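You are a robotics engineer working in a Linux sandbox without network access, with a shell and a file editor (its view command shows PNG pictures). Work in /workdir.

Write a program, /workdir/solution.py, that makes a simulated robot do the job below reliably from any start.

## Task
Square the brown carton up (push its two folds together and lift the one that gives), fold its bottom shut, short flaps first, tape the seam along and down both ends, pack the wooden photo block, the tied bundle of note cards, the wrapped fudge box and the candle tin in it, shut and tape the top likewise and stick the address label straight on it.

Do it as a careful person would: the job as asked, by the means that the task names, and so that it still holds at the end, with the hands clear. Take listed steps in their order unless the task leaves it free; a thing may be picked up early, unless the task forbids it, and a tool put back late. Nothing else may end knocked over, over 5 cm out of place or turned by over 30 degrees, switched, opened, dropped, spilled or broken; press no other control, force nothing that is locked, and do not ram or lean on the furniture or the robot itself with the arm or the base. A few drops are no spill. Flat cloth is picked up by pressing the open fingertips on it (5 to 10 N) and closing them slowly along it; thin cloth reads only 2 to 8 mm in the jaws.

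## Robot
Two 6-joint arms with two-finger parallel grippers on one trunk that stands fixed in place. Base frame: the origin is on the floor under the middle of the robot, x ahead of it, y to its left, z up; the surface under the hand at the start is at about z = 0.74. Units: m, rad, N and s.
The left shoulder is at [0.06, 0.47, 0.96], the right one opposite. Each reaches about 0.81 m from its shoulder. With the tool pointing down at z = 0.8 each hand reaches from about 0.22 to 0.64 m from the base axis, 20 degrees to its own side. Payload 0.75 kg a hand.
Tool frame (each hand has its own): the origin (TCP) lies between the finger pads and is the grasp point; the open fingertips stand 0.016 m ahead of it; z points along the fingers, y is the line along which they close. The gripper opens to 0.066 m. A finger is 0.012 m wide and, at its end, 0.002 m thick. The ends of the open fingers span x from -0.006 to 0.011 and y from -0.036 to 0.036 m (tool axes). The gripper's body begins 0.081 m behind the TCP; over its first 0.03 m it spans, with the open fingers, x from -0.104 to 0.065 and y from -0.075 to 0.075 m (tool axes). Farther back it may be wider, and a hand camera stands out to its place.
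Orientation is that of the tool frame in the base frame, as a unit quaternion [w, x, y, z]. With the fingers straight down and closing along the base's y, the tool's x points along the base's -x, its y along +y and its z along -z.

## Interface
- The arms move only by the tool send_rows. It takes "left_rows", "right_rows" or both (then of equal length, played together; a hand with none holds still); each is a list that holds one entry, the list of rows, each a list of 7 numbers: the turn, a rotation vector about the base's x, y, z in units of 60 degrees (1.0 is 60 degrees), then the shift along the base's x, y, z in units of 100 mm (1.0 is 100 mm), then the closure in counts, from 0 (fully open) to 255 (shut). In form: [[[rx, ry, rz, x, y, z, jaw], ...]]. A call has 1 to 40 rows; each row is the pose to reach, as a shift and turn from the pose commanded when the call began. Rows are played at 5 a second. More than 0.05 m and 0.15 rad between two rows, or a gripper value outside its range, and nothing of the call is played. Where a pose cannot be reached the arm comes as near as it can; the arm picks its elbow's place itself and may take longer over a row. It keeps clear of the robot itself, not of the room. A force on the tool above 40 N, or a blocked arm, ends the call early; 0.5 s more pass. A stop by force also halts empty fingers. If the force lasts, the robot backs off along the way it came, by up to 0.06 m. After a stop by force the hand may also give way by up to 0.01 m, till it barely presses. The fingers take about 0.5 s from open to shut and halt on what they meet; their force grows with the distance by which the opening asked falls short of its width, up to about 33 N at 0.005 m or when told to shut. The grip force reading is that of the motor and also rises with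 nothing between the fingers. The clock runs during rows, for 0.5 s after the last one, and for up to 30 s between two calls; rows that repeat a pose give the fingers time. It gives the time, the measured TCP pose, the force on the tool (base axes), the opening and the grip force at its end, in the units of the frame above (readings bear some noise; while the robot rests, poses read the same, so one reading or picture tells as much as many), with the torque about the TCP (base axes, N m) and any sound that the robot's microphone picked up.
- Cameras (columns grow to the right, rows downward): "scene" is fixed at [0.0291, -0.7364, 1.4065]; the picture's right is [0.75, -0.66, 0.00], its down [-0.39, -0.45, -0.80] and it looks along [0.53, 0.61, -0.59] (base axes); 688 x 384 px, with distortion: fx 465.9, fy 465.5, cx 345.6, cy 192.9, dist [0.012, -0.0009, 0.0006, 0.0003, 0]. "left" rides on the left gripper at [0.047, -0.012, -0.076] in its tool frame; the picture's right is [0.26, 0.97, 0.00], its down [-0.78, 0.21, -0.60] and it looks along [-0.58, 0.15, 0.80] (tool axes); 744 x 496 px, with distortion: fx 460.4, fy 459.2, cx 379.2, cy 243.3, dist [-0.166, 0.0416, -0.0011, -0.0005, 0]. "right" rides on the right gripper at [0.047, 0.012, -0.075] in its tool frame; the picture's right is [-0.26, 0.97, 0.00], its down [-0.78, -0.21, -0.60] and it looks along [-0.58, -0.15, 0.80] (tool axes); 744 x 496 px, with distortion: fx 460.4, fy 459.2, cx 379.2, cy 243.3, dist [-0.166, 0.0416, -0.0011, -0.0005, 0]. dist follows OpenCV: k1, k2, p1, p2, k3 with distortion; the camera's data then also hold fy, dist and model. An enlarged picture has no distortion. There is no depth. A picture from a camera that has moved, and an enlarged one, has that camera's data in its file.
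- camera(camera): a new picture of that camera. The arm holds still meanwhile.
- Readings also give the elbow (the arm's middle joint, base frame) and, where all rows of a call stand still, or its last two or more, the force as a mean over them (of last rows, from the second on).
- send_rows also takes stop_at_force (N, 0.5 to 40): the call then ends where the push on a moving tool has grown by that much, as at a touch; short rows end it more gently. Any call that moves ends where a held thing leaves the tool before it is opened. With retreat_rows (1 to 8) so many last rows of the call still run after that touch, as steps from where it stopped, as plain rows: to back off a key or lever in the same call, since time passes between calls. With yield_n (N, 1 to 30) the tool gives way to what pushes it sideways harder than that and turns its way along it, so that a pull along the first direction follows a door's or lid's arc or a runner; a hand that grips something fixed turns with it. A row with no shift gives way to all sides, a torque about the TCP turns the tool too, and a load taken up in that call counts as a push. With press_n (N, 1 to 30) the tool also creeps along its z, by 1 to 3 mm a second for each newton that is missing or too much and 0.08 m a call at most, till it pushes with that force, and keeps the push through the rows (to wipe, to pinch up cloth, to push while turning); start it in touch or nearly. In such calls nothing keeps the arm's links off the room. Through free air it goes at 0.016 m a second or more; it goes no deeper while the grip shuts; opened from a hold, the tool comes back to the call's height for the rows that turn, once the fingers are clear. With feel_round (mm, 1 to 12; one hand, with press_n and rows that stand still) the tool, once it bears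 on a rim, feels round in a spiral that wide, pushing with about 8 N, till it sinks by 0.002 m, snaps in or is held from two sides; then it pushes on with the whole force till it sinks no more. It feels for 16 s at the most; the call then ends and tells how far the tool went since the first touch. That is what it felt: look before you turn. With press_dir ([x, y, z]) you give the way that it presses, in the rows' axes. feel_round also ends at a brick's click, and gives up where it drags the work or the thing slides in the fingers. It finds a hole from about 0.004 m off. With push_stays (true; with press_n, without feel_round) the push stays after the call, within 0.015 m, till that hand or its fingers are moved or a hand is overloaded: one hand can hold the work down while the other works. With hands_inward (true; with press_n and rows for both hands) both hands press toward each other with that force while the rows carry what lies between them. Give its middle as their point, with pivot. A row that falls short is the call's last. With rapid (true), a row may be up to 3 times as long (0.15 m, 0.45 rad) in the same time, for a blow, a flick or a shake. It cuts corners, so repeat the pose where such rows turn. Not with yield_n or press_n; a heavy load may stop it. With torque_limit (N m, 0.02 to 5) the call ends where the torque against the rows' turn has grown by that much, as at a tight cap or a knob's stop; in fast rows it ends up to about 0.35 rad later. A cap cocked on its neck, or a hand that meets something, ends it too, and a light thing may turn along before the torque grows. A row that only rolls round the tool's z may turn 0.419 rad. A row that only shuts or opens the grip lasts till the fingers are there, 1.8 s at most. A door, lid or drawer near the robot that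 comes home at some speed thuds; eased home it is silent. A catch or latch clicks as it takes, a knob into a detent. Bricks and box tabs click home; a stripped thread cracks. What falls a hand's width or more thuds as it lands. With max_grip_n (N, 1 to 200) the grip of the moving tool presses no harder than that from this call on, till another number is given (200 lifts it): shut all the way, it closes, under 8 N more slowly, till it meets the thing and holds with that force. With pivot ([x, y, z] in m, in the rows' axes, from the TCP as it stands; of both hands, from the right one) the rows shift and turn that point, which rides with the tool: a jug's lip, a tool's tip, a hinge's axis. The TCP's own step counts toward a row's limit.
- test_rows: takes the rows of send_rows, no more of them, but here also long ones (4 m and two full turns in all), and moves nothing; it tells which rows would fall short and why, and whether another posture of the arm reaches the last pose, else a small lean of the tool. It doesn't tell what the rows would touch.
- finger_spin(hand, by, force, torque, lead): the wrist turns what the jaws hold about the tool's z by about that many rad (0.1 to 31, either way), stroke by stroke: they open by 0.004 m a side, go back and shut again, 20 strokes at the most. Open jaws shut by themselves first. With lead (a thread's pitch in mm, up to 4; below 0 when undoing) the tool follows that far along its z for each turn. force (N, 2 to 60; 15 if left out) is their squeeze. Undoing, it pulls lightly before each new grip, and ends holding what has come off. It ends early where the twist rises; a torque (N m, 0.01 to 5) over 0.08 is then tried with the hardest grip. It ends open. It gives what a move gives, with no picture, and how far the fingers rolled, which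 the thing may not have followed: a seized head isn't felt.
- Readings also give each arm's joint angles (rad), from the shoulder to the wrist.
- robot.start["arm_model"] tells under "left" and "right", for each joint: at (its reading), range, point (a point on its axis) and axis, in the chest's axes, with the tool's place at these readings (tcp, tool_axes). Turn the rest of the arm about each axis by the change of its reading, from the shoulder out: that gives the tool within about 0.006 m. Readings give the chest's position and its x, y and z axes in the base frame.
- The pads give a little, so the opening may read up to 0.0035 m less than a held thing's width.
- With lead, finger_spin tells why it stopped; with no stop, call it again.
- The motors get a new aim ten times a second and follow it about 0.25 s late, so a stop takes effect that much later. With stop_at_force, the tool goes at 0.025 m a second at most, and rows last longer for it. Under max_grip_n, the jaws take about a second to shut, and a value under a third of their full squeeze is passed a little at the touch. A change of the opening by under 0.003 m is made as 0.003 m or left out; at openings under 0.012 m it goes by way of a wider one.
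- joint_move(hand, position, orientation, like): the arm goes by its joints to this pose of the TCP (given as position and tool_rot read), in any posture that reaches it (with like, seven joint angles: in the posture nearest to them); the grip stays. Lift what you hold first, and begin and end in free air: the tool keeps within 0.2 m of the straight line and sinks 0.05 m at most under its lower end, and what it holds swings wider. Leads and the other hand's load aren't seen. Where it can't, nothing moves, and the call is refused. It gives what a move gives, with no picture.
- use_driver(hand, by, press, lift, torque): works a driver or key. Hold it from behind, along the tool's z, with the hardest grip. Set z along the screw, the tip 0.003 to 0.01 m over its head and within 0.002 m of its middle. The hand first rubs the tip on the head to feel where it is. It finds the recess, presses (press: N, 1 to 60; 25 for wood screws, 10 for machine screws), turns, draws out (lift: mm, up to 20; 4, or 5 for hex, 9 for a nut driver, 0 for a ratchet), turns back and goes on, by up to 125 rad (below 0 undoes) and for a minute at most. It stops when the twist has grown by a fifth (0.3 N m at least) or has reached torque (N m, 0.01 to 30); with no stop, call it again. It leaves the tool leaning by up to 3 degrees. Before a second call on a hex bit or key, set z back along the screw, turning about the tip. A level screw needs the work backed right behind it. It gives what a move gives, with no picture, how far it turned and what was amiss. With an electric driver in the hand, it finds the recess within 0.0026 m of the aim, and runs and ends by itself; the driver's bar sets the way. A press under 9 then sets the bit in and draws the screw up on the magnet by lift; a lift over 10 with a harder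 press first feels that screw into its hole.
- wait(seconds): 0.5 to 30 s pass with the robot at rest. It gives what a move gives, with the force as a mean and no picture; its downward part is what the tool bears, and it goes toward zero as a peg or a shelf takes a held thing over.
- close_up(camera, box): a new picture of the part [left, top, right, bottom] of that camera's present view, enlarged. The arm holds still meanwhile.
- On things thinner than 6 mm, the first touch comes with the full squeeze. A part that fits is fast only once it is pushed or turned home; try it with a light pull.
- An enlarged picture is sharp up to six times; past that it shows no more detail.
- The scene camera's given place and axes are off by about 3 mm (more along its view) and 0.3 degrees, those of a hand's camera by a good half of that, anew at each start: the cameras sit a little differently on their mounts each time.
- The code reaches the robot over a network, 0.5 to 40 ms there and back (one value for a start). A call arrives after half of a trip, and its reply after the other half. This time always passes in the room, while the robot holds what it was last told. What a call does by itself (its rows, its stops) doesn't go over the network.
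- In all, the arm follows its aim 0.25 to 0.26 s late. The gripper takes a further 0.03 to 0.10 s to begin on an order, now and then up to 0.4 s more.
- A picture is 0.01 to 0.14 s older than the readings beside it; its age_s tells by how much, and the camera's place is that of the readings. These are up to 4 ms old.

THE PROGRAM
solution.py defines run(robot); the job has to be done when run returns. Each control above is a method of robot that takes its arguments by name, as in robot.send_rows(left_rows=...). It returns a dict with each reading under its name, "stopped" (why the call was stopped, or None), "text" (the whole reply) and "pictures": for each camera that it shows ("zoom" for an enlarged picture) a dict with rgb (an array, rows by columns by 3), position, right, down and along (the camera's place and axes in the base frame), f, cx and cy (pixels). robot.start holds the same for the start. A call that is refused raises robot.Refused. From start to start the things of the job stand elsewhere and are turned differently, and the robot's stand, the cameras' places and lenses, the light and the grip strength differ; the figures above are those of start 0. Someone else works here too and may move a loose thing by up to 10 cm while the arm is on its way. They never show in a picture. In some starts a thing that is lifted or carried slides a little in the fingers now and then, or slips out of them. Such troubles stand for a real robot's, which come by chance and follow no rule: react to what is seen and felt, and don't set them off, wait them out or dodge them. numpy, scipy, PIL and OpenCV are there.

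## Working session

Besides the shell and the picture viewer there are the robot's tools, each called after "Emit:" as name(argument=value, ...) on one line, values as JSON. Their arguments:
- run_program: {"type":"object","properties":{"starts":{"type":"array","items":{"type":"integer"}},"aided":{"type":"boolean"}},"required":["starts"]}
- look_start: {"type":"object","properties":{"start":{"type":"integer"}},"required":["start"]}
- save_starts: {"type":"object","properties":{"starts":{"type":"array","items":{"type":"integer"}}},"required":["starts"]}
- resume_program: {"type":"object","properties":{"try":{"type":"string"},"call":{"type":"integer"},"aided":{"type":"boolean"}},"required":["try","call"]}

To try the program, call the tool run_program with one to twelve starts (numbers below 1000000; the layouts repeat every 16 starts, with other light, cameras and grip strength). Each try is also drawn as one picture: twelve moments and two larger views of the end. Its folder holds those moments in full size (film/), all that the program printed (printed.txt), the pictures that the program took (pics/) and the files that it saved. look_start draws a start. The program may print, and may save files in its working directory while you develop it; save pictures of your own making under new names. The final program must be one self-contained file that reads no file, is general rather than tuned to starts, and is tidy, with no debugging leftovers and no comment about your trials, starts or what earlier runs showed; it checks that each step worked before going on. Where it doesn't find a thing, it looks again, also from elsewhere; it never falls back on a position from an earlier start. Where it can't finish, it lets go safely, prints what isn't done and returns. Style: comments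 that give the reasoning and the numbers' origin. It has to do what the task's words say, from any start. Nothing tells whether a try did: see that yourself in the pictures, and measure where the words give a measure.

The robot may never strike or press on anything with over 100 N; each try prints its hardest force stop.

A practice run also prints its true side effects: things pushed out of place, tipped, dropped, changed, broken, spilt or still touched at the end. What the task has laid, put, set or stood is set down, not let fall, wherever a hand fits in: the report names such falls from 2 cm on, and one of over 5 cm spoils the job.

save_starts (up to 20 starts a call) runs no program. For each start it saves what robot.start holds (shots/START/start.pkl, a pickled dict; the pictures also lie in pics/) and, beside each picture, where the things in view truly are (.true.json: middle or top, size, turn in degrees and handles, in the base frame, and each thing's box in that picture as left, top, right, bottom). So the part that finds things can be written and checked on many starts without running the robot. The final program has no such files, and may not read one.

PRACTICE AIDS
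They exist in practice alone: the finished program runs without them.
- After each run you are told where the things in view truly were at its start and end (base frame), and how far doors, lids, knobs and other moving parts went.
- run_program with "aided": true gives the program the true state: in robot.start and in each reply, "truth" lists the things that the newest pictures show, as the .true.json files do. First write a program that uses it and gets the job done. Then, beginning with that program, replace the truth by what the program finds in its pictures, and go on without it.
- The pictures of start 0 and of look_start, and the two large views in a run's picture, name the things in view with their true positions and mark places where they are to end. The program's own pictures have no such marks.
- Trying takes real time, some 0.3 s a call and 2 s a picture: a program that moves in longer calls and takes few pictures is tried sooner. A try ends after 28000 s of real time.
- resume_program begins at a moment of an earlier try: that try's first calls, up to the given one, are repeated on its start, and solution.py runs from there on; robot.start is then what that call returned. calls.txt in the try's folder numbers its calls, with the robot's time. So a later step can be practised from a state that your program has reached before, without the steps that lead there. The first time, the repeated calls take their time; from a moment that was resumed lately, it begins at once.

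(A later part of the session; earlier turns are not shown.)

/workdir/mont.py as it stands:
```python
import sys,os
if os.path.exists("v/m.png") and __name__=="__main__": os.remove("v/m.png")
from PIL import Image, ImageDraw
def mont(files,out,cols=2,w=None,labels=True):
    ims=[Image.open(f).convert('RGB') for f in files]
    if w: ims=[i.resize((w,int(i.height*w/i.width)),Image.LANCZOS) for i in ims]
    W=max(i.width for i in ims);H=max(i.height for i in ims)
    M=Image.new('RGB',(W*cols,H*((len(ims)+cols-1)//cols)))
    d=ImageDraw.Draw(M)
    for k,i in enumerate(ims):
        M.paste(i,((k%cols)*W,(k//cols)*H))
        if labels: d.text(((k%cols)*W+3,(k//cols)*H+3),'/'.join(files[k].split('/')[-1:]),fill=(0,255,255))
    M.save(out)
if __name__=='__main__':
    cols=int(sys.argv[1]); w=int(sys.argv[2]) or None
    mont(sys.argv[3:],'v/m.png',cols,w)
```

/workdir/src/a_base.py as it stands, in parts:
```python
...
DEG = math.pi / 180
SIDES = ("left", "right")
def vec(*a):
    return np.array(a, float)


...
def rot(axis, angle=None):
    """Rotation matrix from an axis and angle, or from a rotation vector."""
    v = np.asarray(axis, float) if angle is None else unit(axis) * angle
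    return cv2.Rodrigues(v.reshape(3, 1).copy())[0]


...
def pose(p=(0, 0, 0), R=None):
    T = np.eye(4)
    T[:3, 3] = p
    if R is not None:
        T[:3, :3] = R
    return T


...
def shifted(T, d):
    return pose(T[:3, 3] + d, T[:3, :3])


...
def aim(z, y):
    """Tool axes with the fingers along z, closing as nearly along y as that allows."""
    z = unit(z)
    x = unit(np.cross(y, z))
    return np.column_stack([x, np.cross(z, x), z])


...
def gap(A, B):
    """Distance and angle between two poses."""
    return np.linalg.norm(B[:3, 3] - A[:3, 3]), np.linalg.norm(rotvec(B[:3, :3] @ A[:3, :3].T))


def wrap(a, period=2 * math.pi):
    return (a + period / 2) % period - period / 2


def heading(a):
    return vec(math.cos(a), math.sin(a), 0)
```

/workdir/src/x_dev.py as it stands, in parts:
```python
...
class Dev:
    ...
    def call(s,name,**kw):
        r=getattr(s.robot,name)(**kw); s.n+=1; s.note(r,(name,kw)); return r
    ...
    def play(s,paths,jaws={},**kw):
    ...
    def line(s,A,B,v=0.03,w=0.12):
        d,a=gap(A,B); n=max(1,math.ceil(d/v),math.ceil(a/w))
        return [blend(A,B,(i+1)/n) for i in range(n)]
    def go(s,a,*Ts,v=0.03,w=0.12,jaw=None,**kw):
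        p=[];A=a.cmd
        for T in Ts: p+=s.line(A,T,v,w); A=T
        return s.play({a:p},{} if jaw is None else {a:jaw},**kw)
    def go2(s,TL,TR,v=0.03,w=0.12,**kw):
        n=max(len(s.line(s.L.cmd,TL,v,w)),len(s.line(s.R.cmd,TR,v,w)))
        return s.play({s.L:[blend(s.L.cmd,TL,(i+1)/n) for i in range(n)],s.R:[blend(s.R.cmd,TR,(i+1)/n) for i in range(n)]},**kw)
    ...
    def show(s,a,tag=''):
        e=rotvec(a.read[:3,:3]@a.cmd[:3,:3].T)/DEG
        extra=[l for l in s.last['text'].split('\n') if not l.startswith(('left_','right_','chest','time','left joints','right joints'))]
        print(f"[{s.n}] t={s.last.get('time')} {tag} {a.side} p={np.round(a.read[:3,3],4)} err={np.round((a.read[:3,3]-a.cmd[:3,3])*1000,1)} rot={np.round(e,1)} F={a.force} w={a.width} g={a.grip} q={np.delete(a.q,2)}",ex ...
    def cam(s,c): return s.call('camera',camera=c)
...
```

View /workdir/v/m.png

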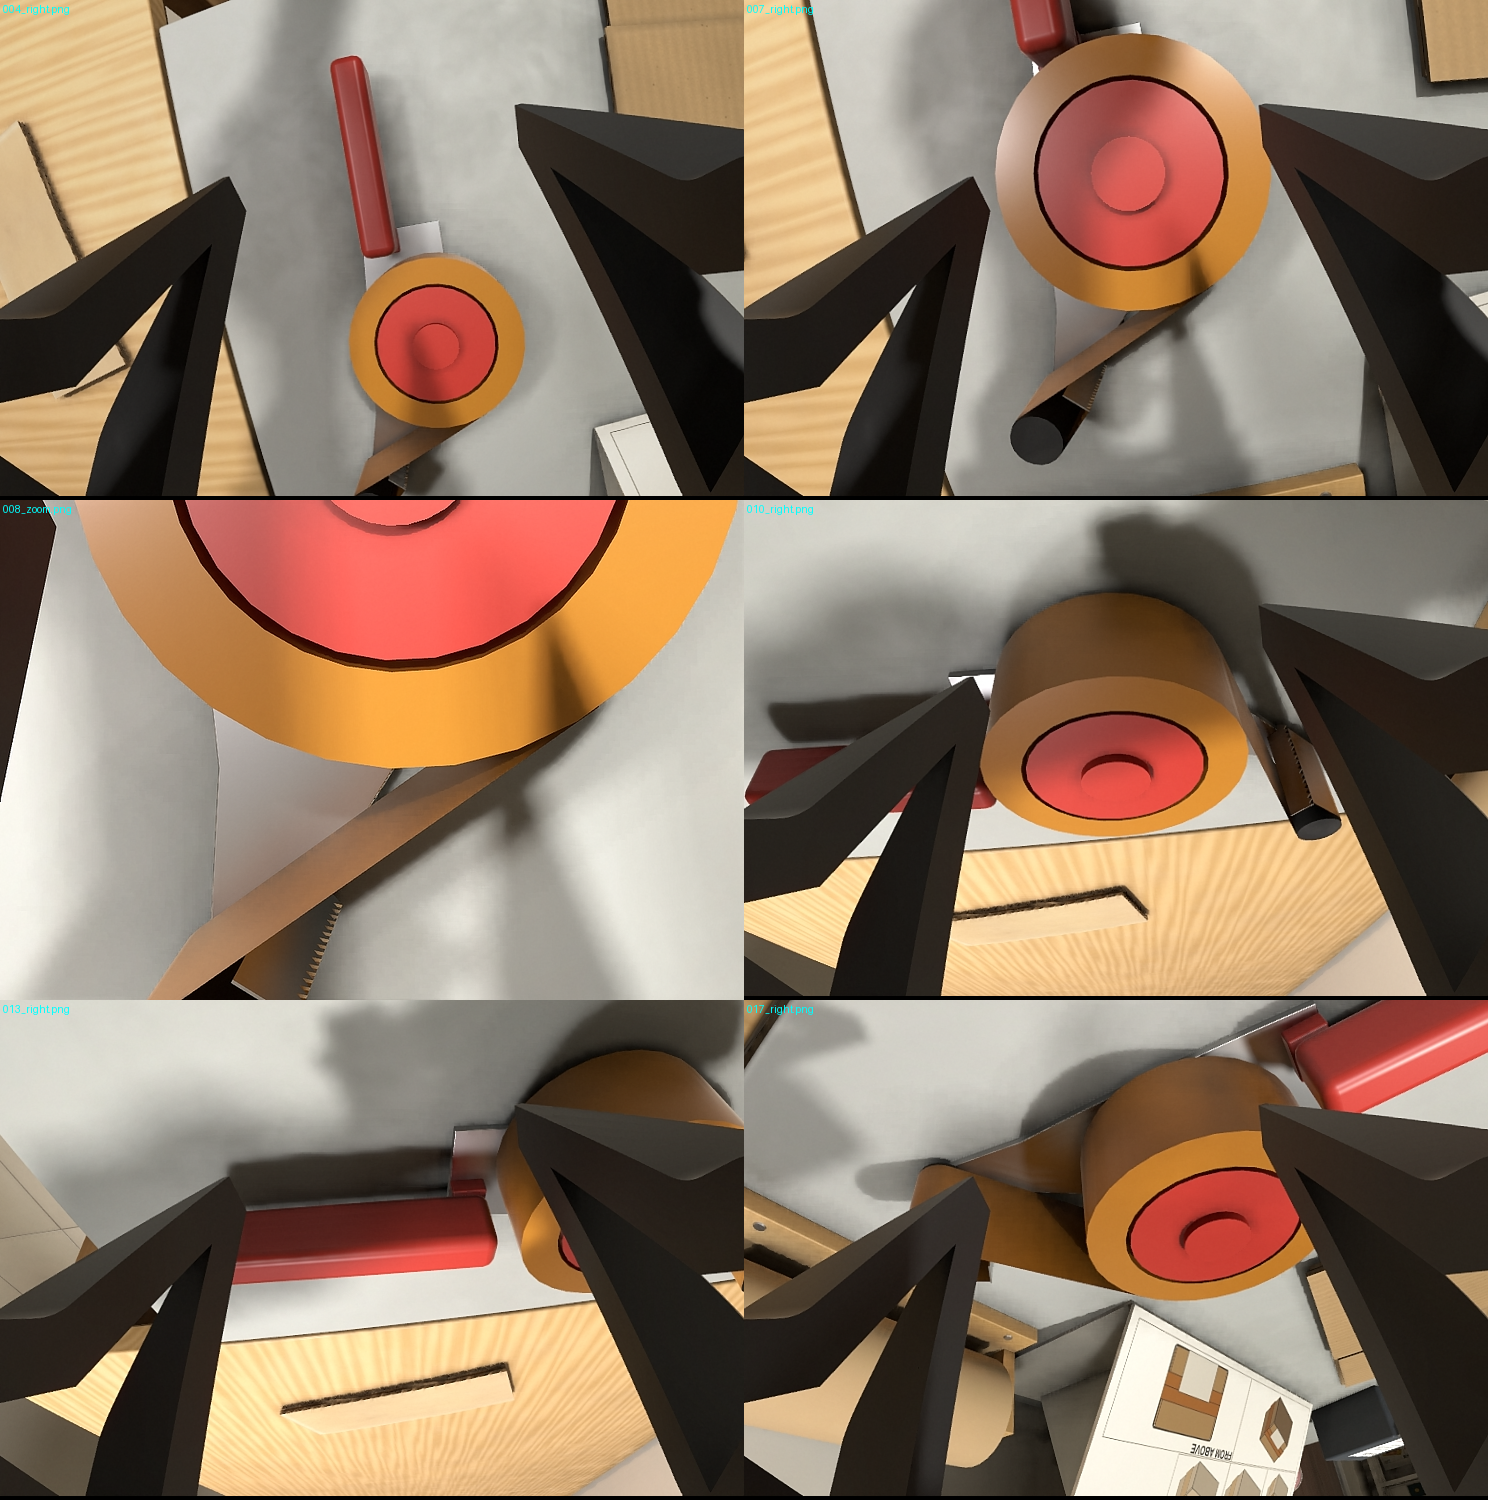

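```bash
cd /workdir; python3 mont.py 2 0 runs/003_start0/pics/0{02_right,21_right,24_left,27_left,31_right,33_right}.png
```

```text
(no output)
```

View /workdir/v/m.png

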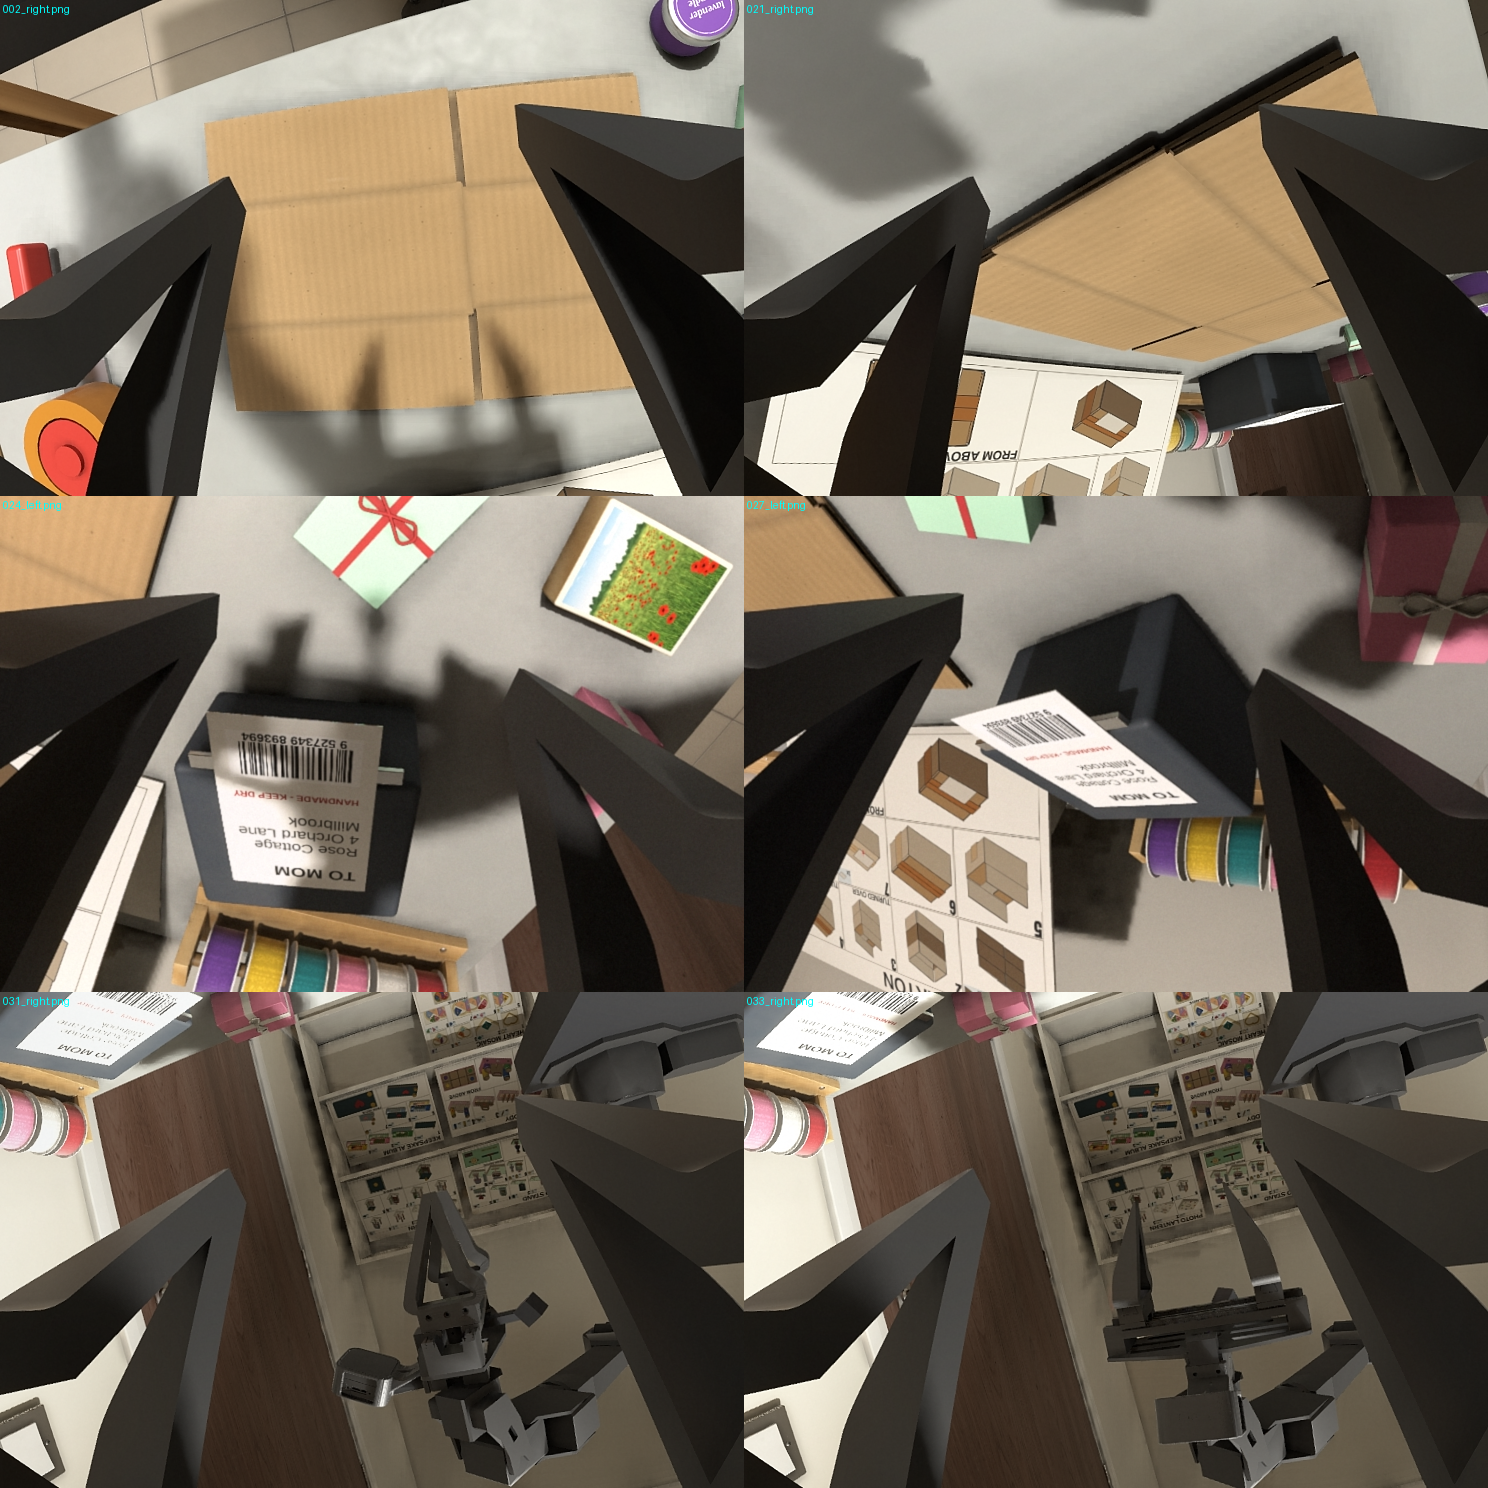

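```bash
cd /workdir; cat > src/b_cam.py <<'E'


class View:
    """One picture with its camera."""

    def __init__(self, pic):
        self.rgb = np.ascontiguousarray(pic["rgb"])
        self.h, self.w = self.rgb.shape[:2]
        axes = np.column_stack([pic["right"], pic["down"], pic["along"]])
        u, _, vt = np.linalg.svd(axes)
        self.T = pose(pic["position"], u @ vt)
        self.K = np.array([[pic["f"], 0, pic["cx"]], [0, pic.get("fy", pic["f"]), pic["cy"]], [0, 0, 1.0]])
        self.dist = np.array(pic.get("dist", np.zeros(5)), float)

    def project(self, pts, T=None):
        T = self.T if T is None else T
        c = (np.asarray(pts, float) - T[:3, 3]) @ T[:3, :3]
        depth = np.maximum(c[..., 2], 1e-3)
        x, y = c[..., 0] / depth, c[..., 1] / depth
        r2 = np.minimum(x * x + y * y, 2.0)
        k1, k2, p1, p2, k3 = self.dist
        s = 1 + r2 * (k1 + r2 * (k2 + r2 * k3))
        xd = x * s + 2 * p1 * x * y + p2 * (r2 + 2 * x * x)
        yd = y * s + p1 * (r2 + 2 * y * y) + 2 * p2 * x * y
        return np.stack([self.K[0, 0] * xd + self.K[0, 2], self.K[1, 1] * yd + self.K[1, 2]], -1)

    def rays(self, uv):
        n = cv2.undistortPointsIter(np.asarray(uv, float).reshape(-1, 1, 2), self.K, self.dist, None, None,
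                                    (cv2.TERM_CRITERIA_COUNT, 20, 0)).reshape(-1, 2)
        return np.c_[n, np.ones(len(n))] @ self.T[:3, :3].T

    def on_level(self, uv, z):
        d = self.rays(uv)
        return self.T[:3, 3] + d * ((z - self.T[2, 3]) / np.minimum(d[:, 2], -1e-3))[:, None]
E
cat > dv.py <<'E'
import json,pickle,glob,os
from PIL import Image
exec(open('/workdir/src/a_base.py').read()); exec(open('/workdir/src/b_cam.py').read())
np.set_printoptions(suppress=True,precision=4,linewidth=200)
def load(path):
    j=json.load(open(path.replace('.png','.json'))); j['rgb']=np.array(Image.open(path).convert('RGB')); return View(j)
def ortho(v,z,x0,x1,y0,y1,res=0.0005):
    xs=np.arange(x1,x0,-res); ys=np.arange(y1,y0,-res)
    P=np.stack(np.broadcast_arrays(xs[:,None],ys[None,:],z),-1)
    uv=v.project(P).astype(np.float32)
    return cv2.remap(v.rgb,uv[...,0],uv[...,1],cv2.INTER_CUBIC)
def save(a,f='v/m.png'): Image.fromarray(a).save(f)
E
python3 -c "
from dv import *
v=load('runs/003_start0/pics/002_right.png')
pts=np.array([[205,123],[455-7,88],[635,73],[237,410],[474,404]],float)
print(v.on_level(pts,0.7525))
s=load('runs/002_start0/pics/007_zoom.png')
print(s.on_level([[322,1853-1488],[207,1679-1488],[148,1593-1488],[558,1718-1488],[424,1586-1488],[347,1515-1488]],0.752))
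c=vec(0.413,-0.326,0.751); ex=heading(-98*DEG); ey=heading(-8*DEG)
for a,b in [(0.1,-0.118),(-0.1,-0.118),(-0.24,-0.118),(0.1,0.118),(-0.1,0.118),(-0.24,0.118)]: print(c+a*ex+b*ey)
"

```

```text
[[ 0.2847 -0.4083  0.7525]
 [ 0.3084 -0.2169  0.7525]
 [ 0.327  -0.0823  0.7525]
 [ 0.5192 -0.4365  0.7525]
 [ 0.5419 -0.2461  0.7525]]
[[ 0.2805 -0.4099  0.752 ]
 [ 0.3113 -0.2129  0.752 ]
 [ 0.3297 -0.0839  0.752 ]
 [ 0.511  -0.444   0.752 ]
 [ 0.5391 -0.2531  0.752 ]
 [ 0.5543 -0.1195  0.752 ]]
[ 0.2822 -0.4086  0.751 ]
[ 0.3101 -0.2106  0.751 ]
[ 0.3295 -0.0719  0.751 ]
[ 0.5159 -0.4414  0.751 ]
[ 0.5438 -0.2434  0.751 ]
[ 0.5633 -0.1048  0.751 ]
```

```bash
cd /workdir; cat > src/c_kin.py <<'E'


class Chain:
    """Kinematics of one arm. Joint signs are those of the right arm; the left one's rolls are mirrored."""

    def __init__(self, model, chest, side):
        pts = np.array(model["point"], float)
        self.shoulder = pts[1] + chest
        self.sign = vec(1, 1, 1, 1, 1, 1) if side == "right" else vec(-1, 1, 1, -1, 1, -1)
        self.upper = np.linalg.norm(pts[3] - pts[1])
        self.fore = np.linalg.norm(pts[5] - pts[3])
        self.hand = np.linalg.norm(np.array(model["tcp"]) - pts[5])
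        self.crank = math.acos((pts[3] - pts[1])[2] / self.upper) - model["at"][1]
        limits = np.delete(np.array(model["range"], float), 2, 0)
        self.low, self.high = limits[:, 0], limits[:, 1]

    def joints(self, reading):
        return np.delete(np.array(reading, float), 2) * self.sign

    def links(self, q):
        """Elbow, wrist, the tool's pose and the six joint axes."""
        R1 = rot(Z, q[0])
        elbow = self.shoulder + R1 @ rot(Y, q[1] + self.crank) @ Z * self.upper
        R3 = R1 @ rot(Y, q[1] + q[2])
        wrist = elbow + R3[:, 2] * self.fore
        R4 = R3 @ rot(Z, q[3])
        R6 = R4 @ rot(Y, q[4]) @ rot(Z, q[5])
        axes = np.array([Z, R1[:, 1], R1[:, 1], R3[:, 2], R4[:, 1], R6[:, 2]])
        return elbow, wrist, pose(wrist + R6[:, 2] * self.hand, R6), axes

    def fk(self, q):
        return self.links(q)[2]

    def ik(self, T, near=None, flip=None):
        """Elbow-up joint angles for a tool pose (the wrist branch nearest to `near`), or None out of reach."""
        d = T[:3, 3] - T[:3, 2] * self.hand - self.shoulder
        q1, r, far = math.atan2(d[1], d[0]), math.hypot(d[0], d[1]), np.linalg.norm(d)
        c = (far ** 2 - self.upper ** 2 - self.fore ** 2) / (2 * self.upper * self.fore)
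        if abs(c) > 1:
            return None
        bend = math.acos(c)
        q2 = math.atan2(r, d[2]) - math.atan2(self.fore * math.sin(bend), self.upper + self.fore * c) - self.crank
        q3 = bend + self.crank
        W = (rot(Z, q1) @ rot(Y, q2 + q3)).T @ T[:3, :3]
        q5 = math.acos(np.clip(W[2, 2], -1, 1))
        q4, q6 = math.atan2(W[1, 2], W[0, 2]), math.atan2(W[2, 1], -W[2, 0])
        both = [vec(q1, q2, q3, q4, q5, q6), vec(q1, q2, q3, wrap(q4 + math.pi), -q5, wrap(q6 + math.pi))]
        if flip is not None:
            return both[flip]
        near = vec(0, 0, 0, 0, 1, q6) if near is None else near
        return min(both, key=lambda q: np.abs(q - near)[3:].sum())

    def margin(self, q):
        """Smallest distance to a joint limit; a straight elbow counts as one."""
        if q is None:
            return -1.0
        return min((q - self.low).min(), (self.high - q).min(), q[2] - self.crank - 0.1)
E
cat >> dv.py <<'E'
exec(open('/workdir/src/c_kin.py').read())
ST0=pickle.load(open('/workdir/shots/0/start.pkl','rb'))
CH={s:Chain(ST0['arm_model'][s],vec(0,0,0.96),s) for s in SIDES}
def readpose(r,k):
    q=r[k+'_tool_rot']; return pose(r[k+'_position'],Rotation.from_quat([q[1],q[2],q[3],q[0]]).as_matrix())
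E
python3 -c "
from dv import *
log=pickle.load(open('runs/003_start0/log.pkl','rb'))
print([(c.upper,c.fore,c.hand,c.crank) for c in CH.values()])
for n,w,r,cl,cr in log[::4]:
  if 'left_position' in r:
    for s in SIDES:
        q=CH[s].joints(r[s+'_joint angles']); T=readpose(r,s)
        print(s,np.round(gap(CH[s].fk(q),T),4), np.round(CH[s].ik(T,q)-q,3))
"
cat >> src/x_dev.py <<'E'
def angles(d):
    return {k[13:]:v['now'] for k,v in d.truth.items() if 'now' in v}
def cstate(d,tag=''):
    now={t['name']:t for t in d.last.get('truth',[])}
    c=now.get('brown carton')
    print('   ',tag,c and (c['centre'],c['yaw'],c['tilt']),{k[13:].replace(' flap','').replace('bottom','b').replace('top','t'):v['now'] for k,v in now.items() if 'now' in v})
E
cat > build.sh <<'E'
#!/bin/bash
cd /workdir; cat src/a_base.py src/b_cam.py src/c_kin.py src/x_dev.py $1 > solution.py
E
chmod +x build.sh
cat > e2.py <<'E'
def run(robot):
    d=Dev(robot); R=d.R; L=d.L
    c=d.truth['brown carton']; c0=np.array(c['centre']); c0[2]=0.74
    ex=heading(c['yaw']*DEG); ey=np.cross(Z,ex)
    lf=c0-0.1*ex; hinge=c0+0.1*ex+Z*0.003; rf=c0+0.24*ex
    def tipT(p,Rm): return pose(p-Rm[:,2]*0.016,Rm)
    tl=40*DEG; tr=25*DEG
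    RL=aim(ex*math.sin(tl)-Z*math.cos(tl),ey); RR=aim(-ex*math.sin(tr)-Z*math.cos(tr),-ey)
    print(RL,RR)
    d.go2(tipT(lf-0.025*ex+0.1*Z,RL),tipT(rf+0.025*ex+0.1*Z,RR)); d.show(L); d.show(R)
    d.go2(tipT(lf-0.025*ex+0.025*Z,RL),tipT(rf+0.025*ex+0.025*Z,RR)); d.show(L); d.show(R)
    for k in range(6):
        d.go2(shifted(L.cmd,-0.005*Z),shifted(R.cmd,-0.005*Z),v=0.0025); d.show(L); d.show(R)
    d.cam('left'); d.cam('right'); d.cam('scene')
    d.save()
E
./build.sh e2.py
```

```text
[(np.float64(0.30590836863348475), np.float64(0.2999375434986424), np.float64(0.1997591299540524), 0.19593286563627532), (np.float64(0.30583250317780153), np.float64(0.30000589994198446), np.float64(0.19974428652654871), 0.195919969691362)]
left [0.0004 0.0005] [-0.001 -0.001  0.001  0.001 -0.    -0.001]
right [0.0006 0.0022] [-0.001 -0.001  0.    -0.    -0.     0.001]
left [0.0006 0.0012] [-0.     0.    -0.003  0.001  0.001 -0.   ]
right [0.0008 0.0024] [-0.     0.001  0.001 -0.001  0.     0.001]
left [0.0005 0.0015] [-0.     0.002 -0.002  0.001  0.001 -0.   ]
right [0.0002 0.001 ] [ 0.    -0.001  0.001 -0.001 -0.    -0.   ]
left [0.0006 0.0012] [ 0.001  0.001 -0.001 -0.    -0.001 -0.001]
right [0.0001 0.0026] [-0.     0.    -0.     0.001  0.001  0.001]
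left [0.0004 0.0021] [-0.    -0.001  0.001  0.002 -0.001 -0.001]
right [0.0002 0.0021] [ 0.001 -0.     0.     0.    -0.001  0.003]
left [0.0005 0.0027] [-0.001  0.     0.001  0.002  0.    -0.   ]
right [0.0003 0.002 ] [ 0.     0.001 -0.001  0.001  0.001 -0.001]
```

Emit:
run_program(starts=[0], aided=true)

```text
start 0: the program ran to its end; ended at 12 s after 11 calls; force stops 0; side effects: parcel label is still touched; picture: runs/004_start0/film.png
truly, at the start (base frame, m): brown carton middle [0.433, -0.187, 0.742], turned -98.0 degrees; wooden photo block middle [0.381, 0.142, 0.752], turned -179.0 degrees; brown carton inside top [0.391, -0.181, 0.813], turned -98.0 degrees; tied bundle of note cards middle [0.4, 0.016, 0.75], turned -112.0 degrees; wrapped fudge box middle [0.485, 0.18, 0.757], turned 86.0 degrees; candle tin middle [0.301, -0.026, 0.757], turned -81.0 degrees; address label middle [0.538, 0.02, 0.815], turned -74.0 degrees; brown carton back wall middle [0.413, -0.326, 0.751], turned to 178.0 degrees (shut 90.0, open 0.0); brown carton back bottom flap middle [0.33, -0.314, 0.751], turned to 0.0 degrees (shut 90.0, open 0.0); brown carton right wall middle [0.408, -0.356, 0.744], turned to 2.0 degrees (shut 90.0, open 0.0); brown carton right bottom flap middle [0.329, -0.344, 0.744], turned to -0.0 degrees (shut 90.0, open 0.0); brown carton back top flap middle [0.496, -0.338, 0.751], turned to 0.0 degrees (shut 90.0, open 0.0); brown carton right top flap middle [0.488, -0.367, 0.744], turned to -0.0 degrees (shut 90.0, open 0.0); brown carton front bottom flap middle [0.35, -0.175, 0.742], turned to 0.0 degrees (shut 90.0, open 0.0); brown carton left wall middle [0.437, -0.157, 0.748], turned to 2.0 degrees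 (shut 90.0, open 0.0); brown carton left bottom flap middle [0.358, -0.146, 0.748], turned to 0.0 degrees (shut 90.0, open 0.0)
truly, at the end (base frame, m): brown carton middle [0.433, -0.187, 0.742], turned -98.0 degrees; wooden photo block middle [0.381, 0.142, 0.752], turned -179.0 degrees; brown carton inside top [0.391, -0.181, 0.813], turned -98.0 degrees; tied bundle of note cards middle [0.4, 0.016, 0.75], turned -112.0 degrees; wrapped fudge box middle [0.485, 0.18, 0.757], turned 86.0 degrees; candle tin middle [0.301, -0.026, 0.757], turned -81.0 degrees; address label middle [0.538, 0.02, 0.815], turned -74.0 degrees; brown carton right wall middle [0.408, -0.356, 0.744], turned to 2.0 degrees (shut 90.0, open 0.0); brown carton left wall middle [0.437, -0.157, 0.748], turned to 2.0 degrees (shut 90.0, open 0.0); brown carton right bottom flap middle [0.329, -0.344, 0.744], turned to -0.0 degrees (shut 90.0, open 0.0); brown carton left top flap middle [0.516, -0.169, 0.748], turned to 0.0 degrees (shut 90.0, open 0.0); brown carton right top flap middle [0.488, -0.367, 0.744], turned to -0.0 degrees (shut 90.0, open 0.0); brown carton back wall middle [0.413, -0.326, 0.751], turned to 178.0 degrees (shut 90.0, open 0.0); brown carton left bottom flap middle [0.358, -0.146, 0.748], turned to 0.0 degrees (shut 90.0, open 0.0); label feeder middle [0.563, 0.027, 0.777], turned -74.0 degrees; brown carton back bottom flap middle [0.33, -0.314, 0.751], turned to 0.0 degrees (shut 90.0, open 0.0)
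truly, parts that move: brown carton back wall turns from 90 (shut) to 0 (open) degrees: 178 at the start, 178 to 178 on the way, 178 at the end; brown carton back bottom flap turns from 90 (shut) to 0 (open) degrees: 0 at the start, 0 to 0 on the way, 0 at the end; brown carton right wall turns from 90 (shut) to 0 (open) degrees: 2 at the start, 2 to 2 on the way, 2 at the end; brown carton right bottom flap turns from 90 (shut) to 0 (open) degrees: -0 at the start, -0 to -0 on the way, -0 at the end; brown carton back top flap turns from 90 (shut) to 0 (open) degrees: 0 at the start, 0 to 0 on the way, 0 at the end; brown carton right top flap turns from 90 (shut) to 0 (open) degrees: -0 at the start, -0 to -0 on the way, -0 at the end; brown carton front bottom flap turns from 90 (shut) to 0 (open) degrees: 0 at the start, 0 to 0 on the way, 0 at the end; brown carton left wall turns from 90 (shut) to 0 (open) degrees: 2 at the start, 2 to 2 on the way, 2 at the end
232] 
[1] t=3.8  right p=[ 0.3894 -0.4524  0.8572] err=[-5.8  3.7  2.7] rot=[0.9 1.6 0.1] F=[-3.6  1.3  0.6] w=0.066 g=0.1 q=[-0.211  0.183  2.15   0.557  0.953 -2.   ] 
[2] t=5.0  left p=[ 0.4515 -0.0584  0.8031] err=[-0.3 -5.4 25.8] rot=[-1.8  0.1 -1.2] F=[-4.8  1.9 13.4] w=0.0656 g=0.0 q=[ 0.766  1.059  0.86   0.764  0.913 -1.356] 
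[2] t=5.0  right p=[ 0.394  -0.4557  0.785 ] err=[-1.2  0.4  5.5] rot=[1.  0.7 0.4] F=[1.  0.7 2. ] w=0.066 g=0.0 q=[-0.22   0.387  2.171  0.677  0.763 -2.194] 
[3] t=6.1  left p=[ 0.4521 -0.0612  0.801 ] err=[ 0.3 -8.2 28.7] rot=[-2.3 -0.3 -1.3] F=[-3.6  1.2 15.1] w=0.066 g=0.0 q=[ 0.77   1.068  0.853  0.771  0.899 -1.365] 
[3] t=6.1  right p=[ 0.394  -0.4556  0.7789] err=[-1.2  0.5  4.4] rot=[1.  0.9 0.1] F=[0.3 0.2 2.1] w=0.066 g=0.0 q=[-0.22   0.405  2.173  0.691  0.747 -2.208] 
[4] t=7.3  left p=[ 0.4527 -0.0629  0.7996] err=[ 0.9 -9.9 32.3] rot=[-2.5 -0.7 -1.3] F=[-3.8  1.4 16.8] w=0.0656 g=0.2 q=[ 0.77   1.075  0.846  0.775  0.894 -1.372] 
[4] t=7.3  right p=[ 0.3941 -0.4556  0.774 ] err=[-1.1  0.5  4.5] rot=[1.  0.9 0.2] F=[ 0.4 -0.2  1.8] w=0.066 g=0.2 q=[-0.22   0.419  2.173  0.702  0.737 -2.222] 
[5] t=8.4  left p=[ 0.4534 -0.0633  0.799 ] err=[  1.6 -10.3  36.7] rot=[-2.6 -0.9 -1.4] F=[-6.   4.5 20.1] w=0.0648 g=0.1 q=[ 0.77   1.079  0.843  0.775  0.892 -1.375] 
[5] t=8.4  right p=[ 0.3928 -0.4555  0.7687] err=[-2.4  0.6  4.2] rot=[1.1 1.1 0.3] F=[-1.4  0.6  2.9] w=0.066 g=0.3 q=[-0.22   0.436  2.173  0.71   0.728 -2.236] 
[6] t=9.6  left p=[ 0.4543 -0.0638  0.7987] err=[  2.5 -10.8  41.4] rot=[-2.9 -1.3 -1.5] F=[-9.4  8.5 22.5] w=0.0648 g=0.0 q=[ 0.77   1.08   0.841  0.778  0.888 -1.384] 
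[6] t=9.6  right p=[ 0.393  -0.4554  0.7636] err=[-2.2  0.7  4.1] rot=[1.  1.1 0. ] F=[-0.4  0.3  1.6] w=0.066 g=0.1 q=[-0.22   0.452  2.173  0.724  0.714 -2.25 ] 
[7] t=10.7  left p=[ 0.455  -0.0646  0.7986] err=[  3.2 -11.6  46.3] rot=[-3.1 -1.5 -1.6] F=[-9.8 10.1 24.7] w=0.0644 g=0.0 q=[ 0.77   1.082  0.84   0.782  0.885 -1.391] 
[7] t=10.7  right p=[ 0.392  -0.4553  0.7589] err=[-3.2  0.8  4.4] rot=[1.1 1.2 0.1] F=[-1.6  0.9  2.9] w=0.066 g=0.0 q=[-0.22   0.466  2.173  0.731  0.707 -2.262] 
[8] t=11.9  left p=[ 0.456  -0.0653  0.7981] err=[  4.2 -12.3  50.8] rot=[-3.5 -1.8 -1.5] F=[-11.8  10.8  27.2] w=0.0644 g=0.0 q=[ 0.77   1.086  0.84   0.789  0.878 -1.401] 
[8] t=11.9  right p=[ 0.3925 -0.4556  0.7583] err=[-2.7  0.5  8.8] rot=[1.5 0.9 0.3] F=[-6.  -1.8 14.9] w=0.0648 g=0.0 q=[-0.223  0.468  2.173  0.742  0.707 -2.279]
```

```bash
cd /workdir; cat > orth.py <<'E'
from dv import *
ims=[]
for s in range(16):
    v=load(f'shots/{s}/pics/000_scene.png')
    res=0.0028
    a=ortho(v,0.74,0.1,0.9,-0.85,0.5,res).copy()
    a=cv2.convertScaleAbs(a,alpha=1.2)
    P=lambda x,y:(int((0.5-y)/res),int((0.9-x)/res))
    for x in np.arange(0.2,0.85,0.1): cv2.line(a,P(x,0.5),P(x,-0.85),(0,120,255),1) if abs(x-0.3)<0.01 or abs(x-0.6)<0.01 else None
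    for y in [0,-0.3,-0.6]: cv2.line(a,P(0.1,y),P(0.9,y),(0,120,255),1)
    cv2.putText(a,str(s),(5,20),0,0.7,(255,255,0),2)
    ims.append(a)
ims+= [ims[0]*0]*2
save(np.vstack([np.hstack(ims[i:i+3]) for i in range(0,18,3)]))
E
python3 orth.py
```

```text
(no output)
```

View /workdir/v/m.png

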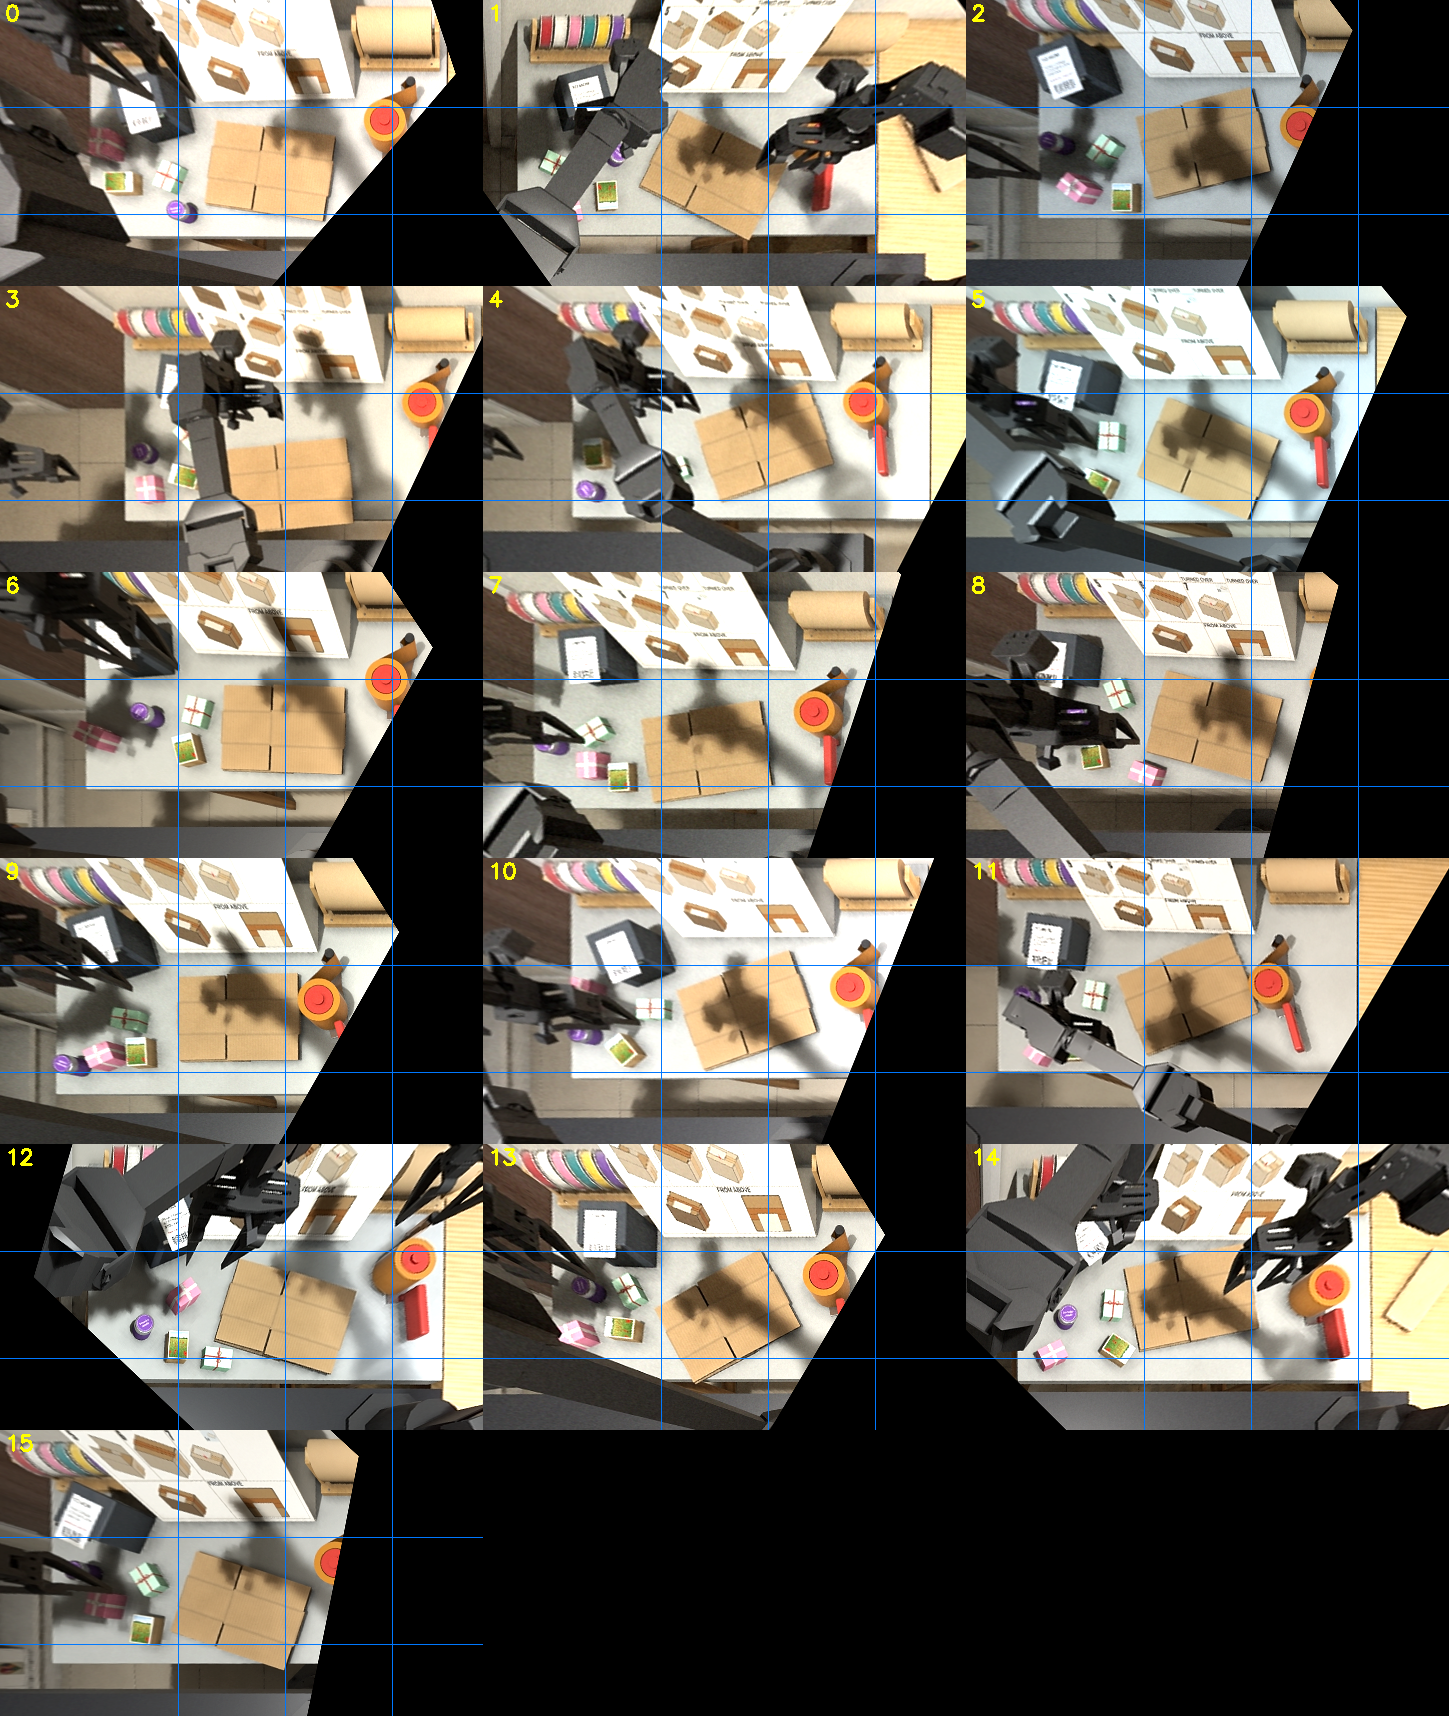

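```bash
cd /workdir; cat > e2.py <<'E'
import os
def run(robot):
    print(os.getcwd(), os.path.exists('/workdir/runs/003_start0/log.pkl'))
    d=Dev(robot); R=d.R; L=d.L
    c=d.truth['brown carton']; c0=np.array(c['centre']); c0[2]=0.74
    ex=heading(c['yaw']*DEG); ey=np.cross(Z,ex)
    lf=c0-0.1*ex; hinge=c0+0.1*ex+Z*0.003; rf=c0+0.24*ex
    def tipT(p,Rm): return pose(p-Rm[:,2]*0.016,Rm)
    tl=25*DEG; tr=25*DEG
    RL=aim(ex*math.sin(tl)-Z*math.cos(tl),ey); RR=aim(-ex*math.sin(tr)-Z*math.cos(tr),-ey)
    d.go2(tipT(lf-0.02*ex+0.1*Z,RL),tipT(rf+0.02*ex+0.1*Z,RR))
    d.go2(tipT(lf-0.02*ex+0.02*Z,RL),tipT(rf+0.02*ex+0.02*Z,RR)); d.show(L); d.show(R)
    d.go(L,shifted(L.cmd,-0.04*Z),v=0.004,stop_at_force=4); d.show(L)
    d.go(R,shifted(R.cmd,-0.04*Z),v=0.004,stop_at_force=4); d.show(R)
    d.play({L:[L.cmd]*2,R:[R.cmd]*2}); d.show(L); d.show(R)
    d.cam('left'); d.cam('right'); d.cam('scene'); cstate(d)
    d.go2(shifted(L.cmd,0.02*ex),shifted(R.cmd,-0.02*ex),v=0.005); d.show(L); d.show(R); d.cam('scene'); cstate(d)
    d.go(R,shifted(R.cmd,-0.012*ex),v=0.005); d.show(L); d.show(R); d.cam('scene'); cstate(d)
    d.cam('left'); d.cam('right')
    p0=R.cmd[:3,3]+RR[:,2]*0.016; rad=(p0-hinge)@ex; print(rad)
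    for a0,a1 in [(0,10),(10,30),(30,60),(60,90),(90,105)]:
        P=[tipT(hinge+rad*(ex*math.cos(a*DEG)+Z*math.sin(a*DEG)),RR) for a in np.arange(a0+2.5,a1+.1,2.5)]
        d.play({R:P}); d.show(L); d.show(R); d.cam('scene'); cstate(d,a1)
    d.go(R,shifted(R.cmd,0.1*ex+0.05*Z)); d.cam('scene'); cstate(d)
    d.call('wait',seconds=5); d.cam('scene'); cstate(d)
    d.save()
E
./build.sh e2.py
```

```text
(no output)
```

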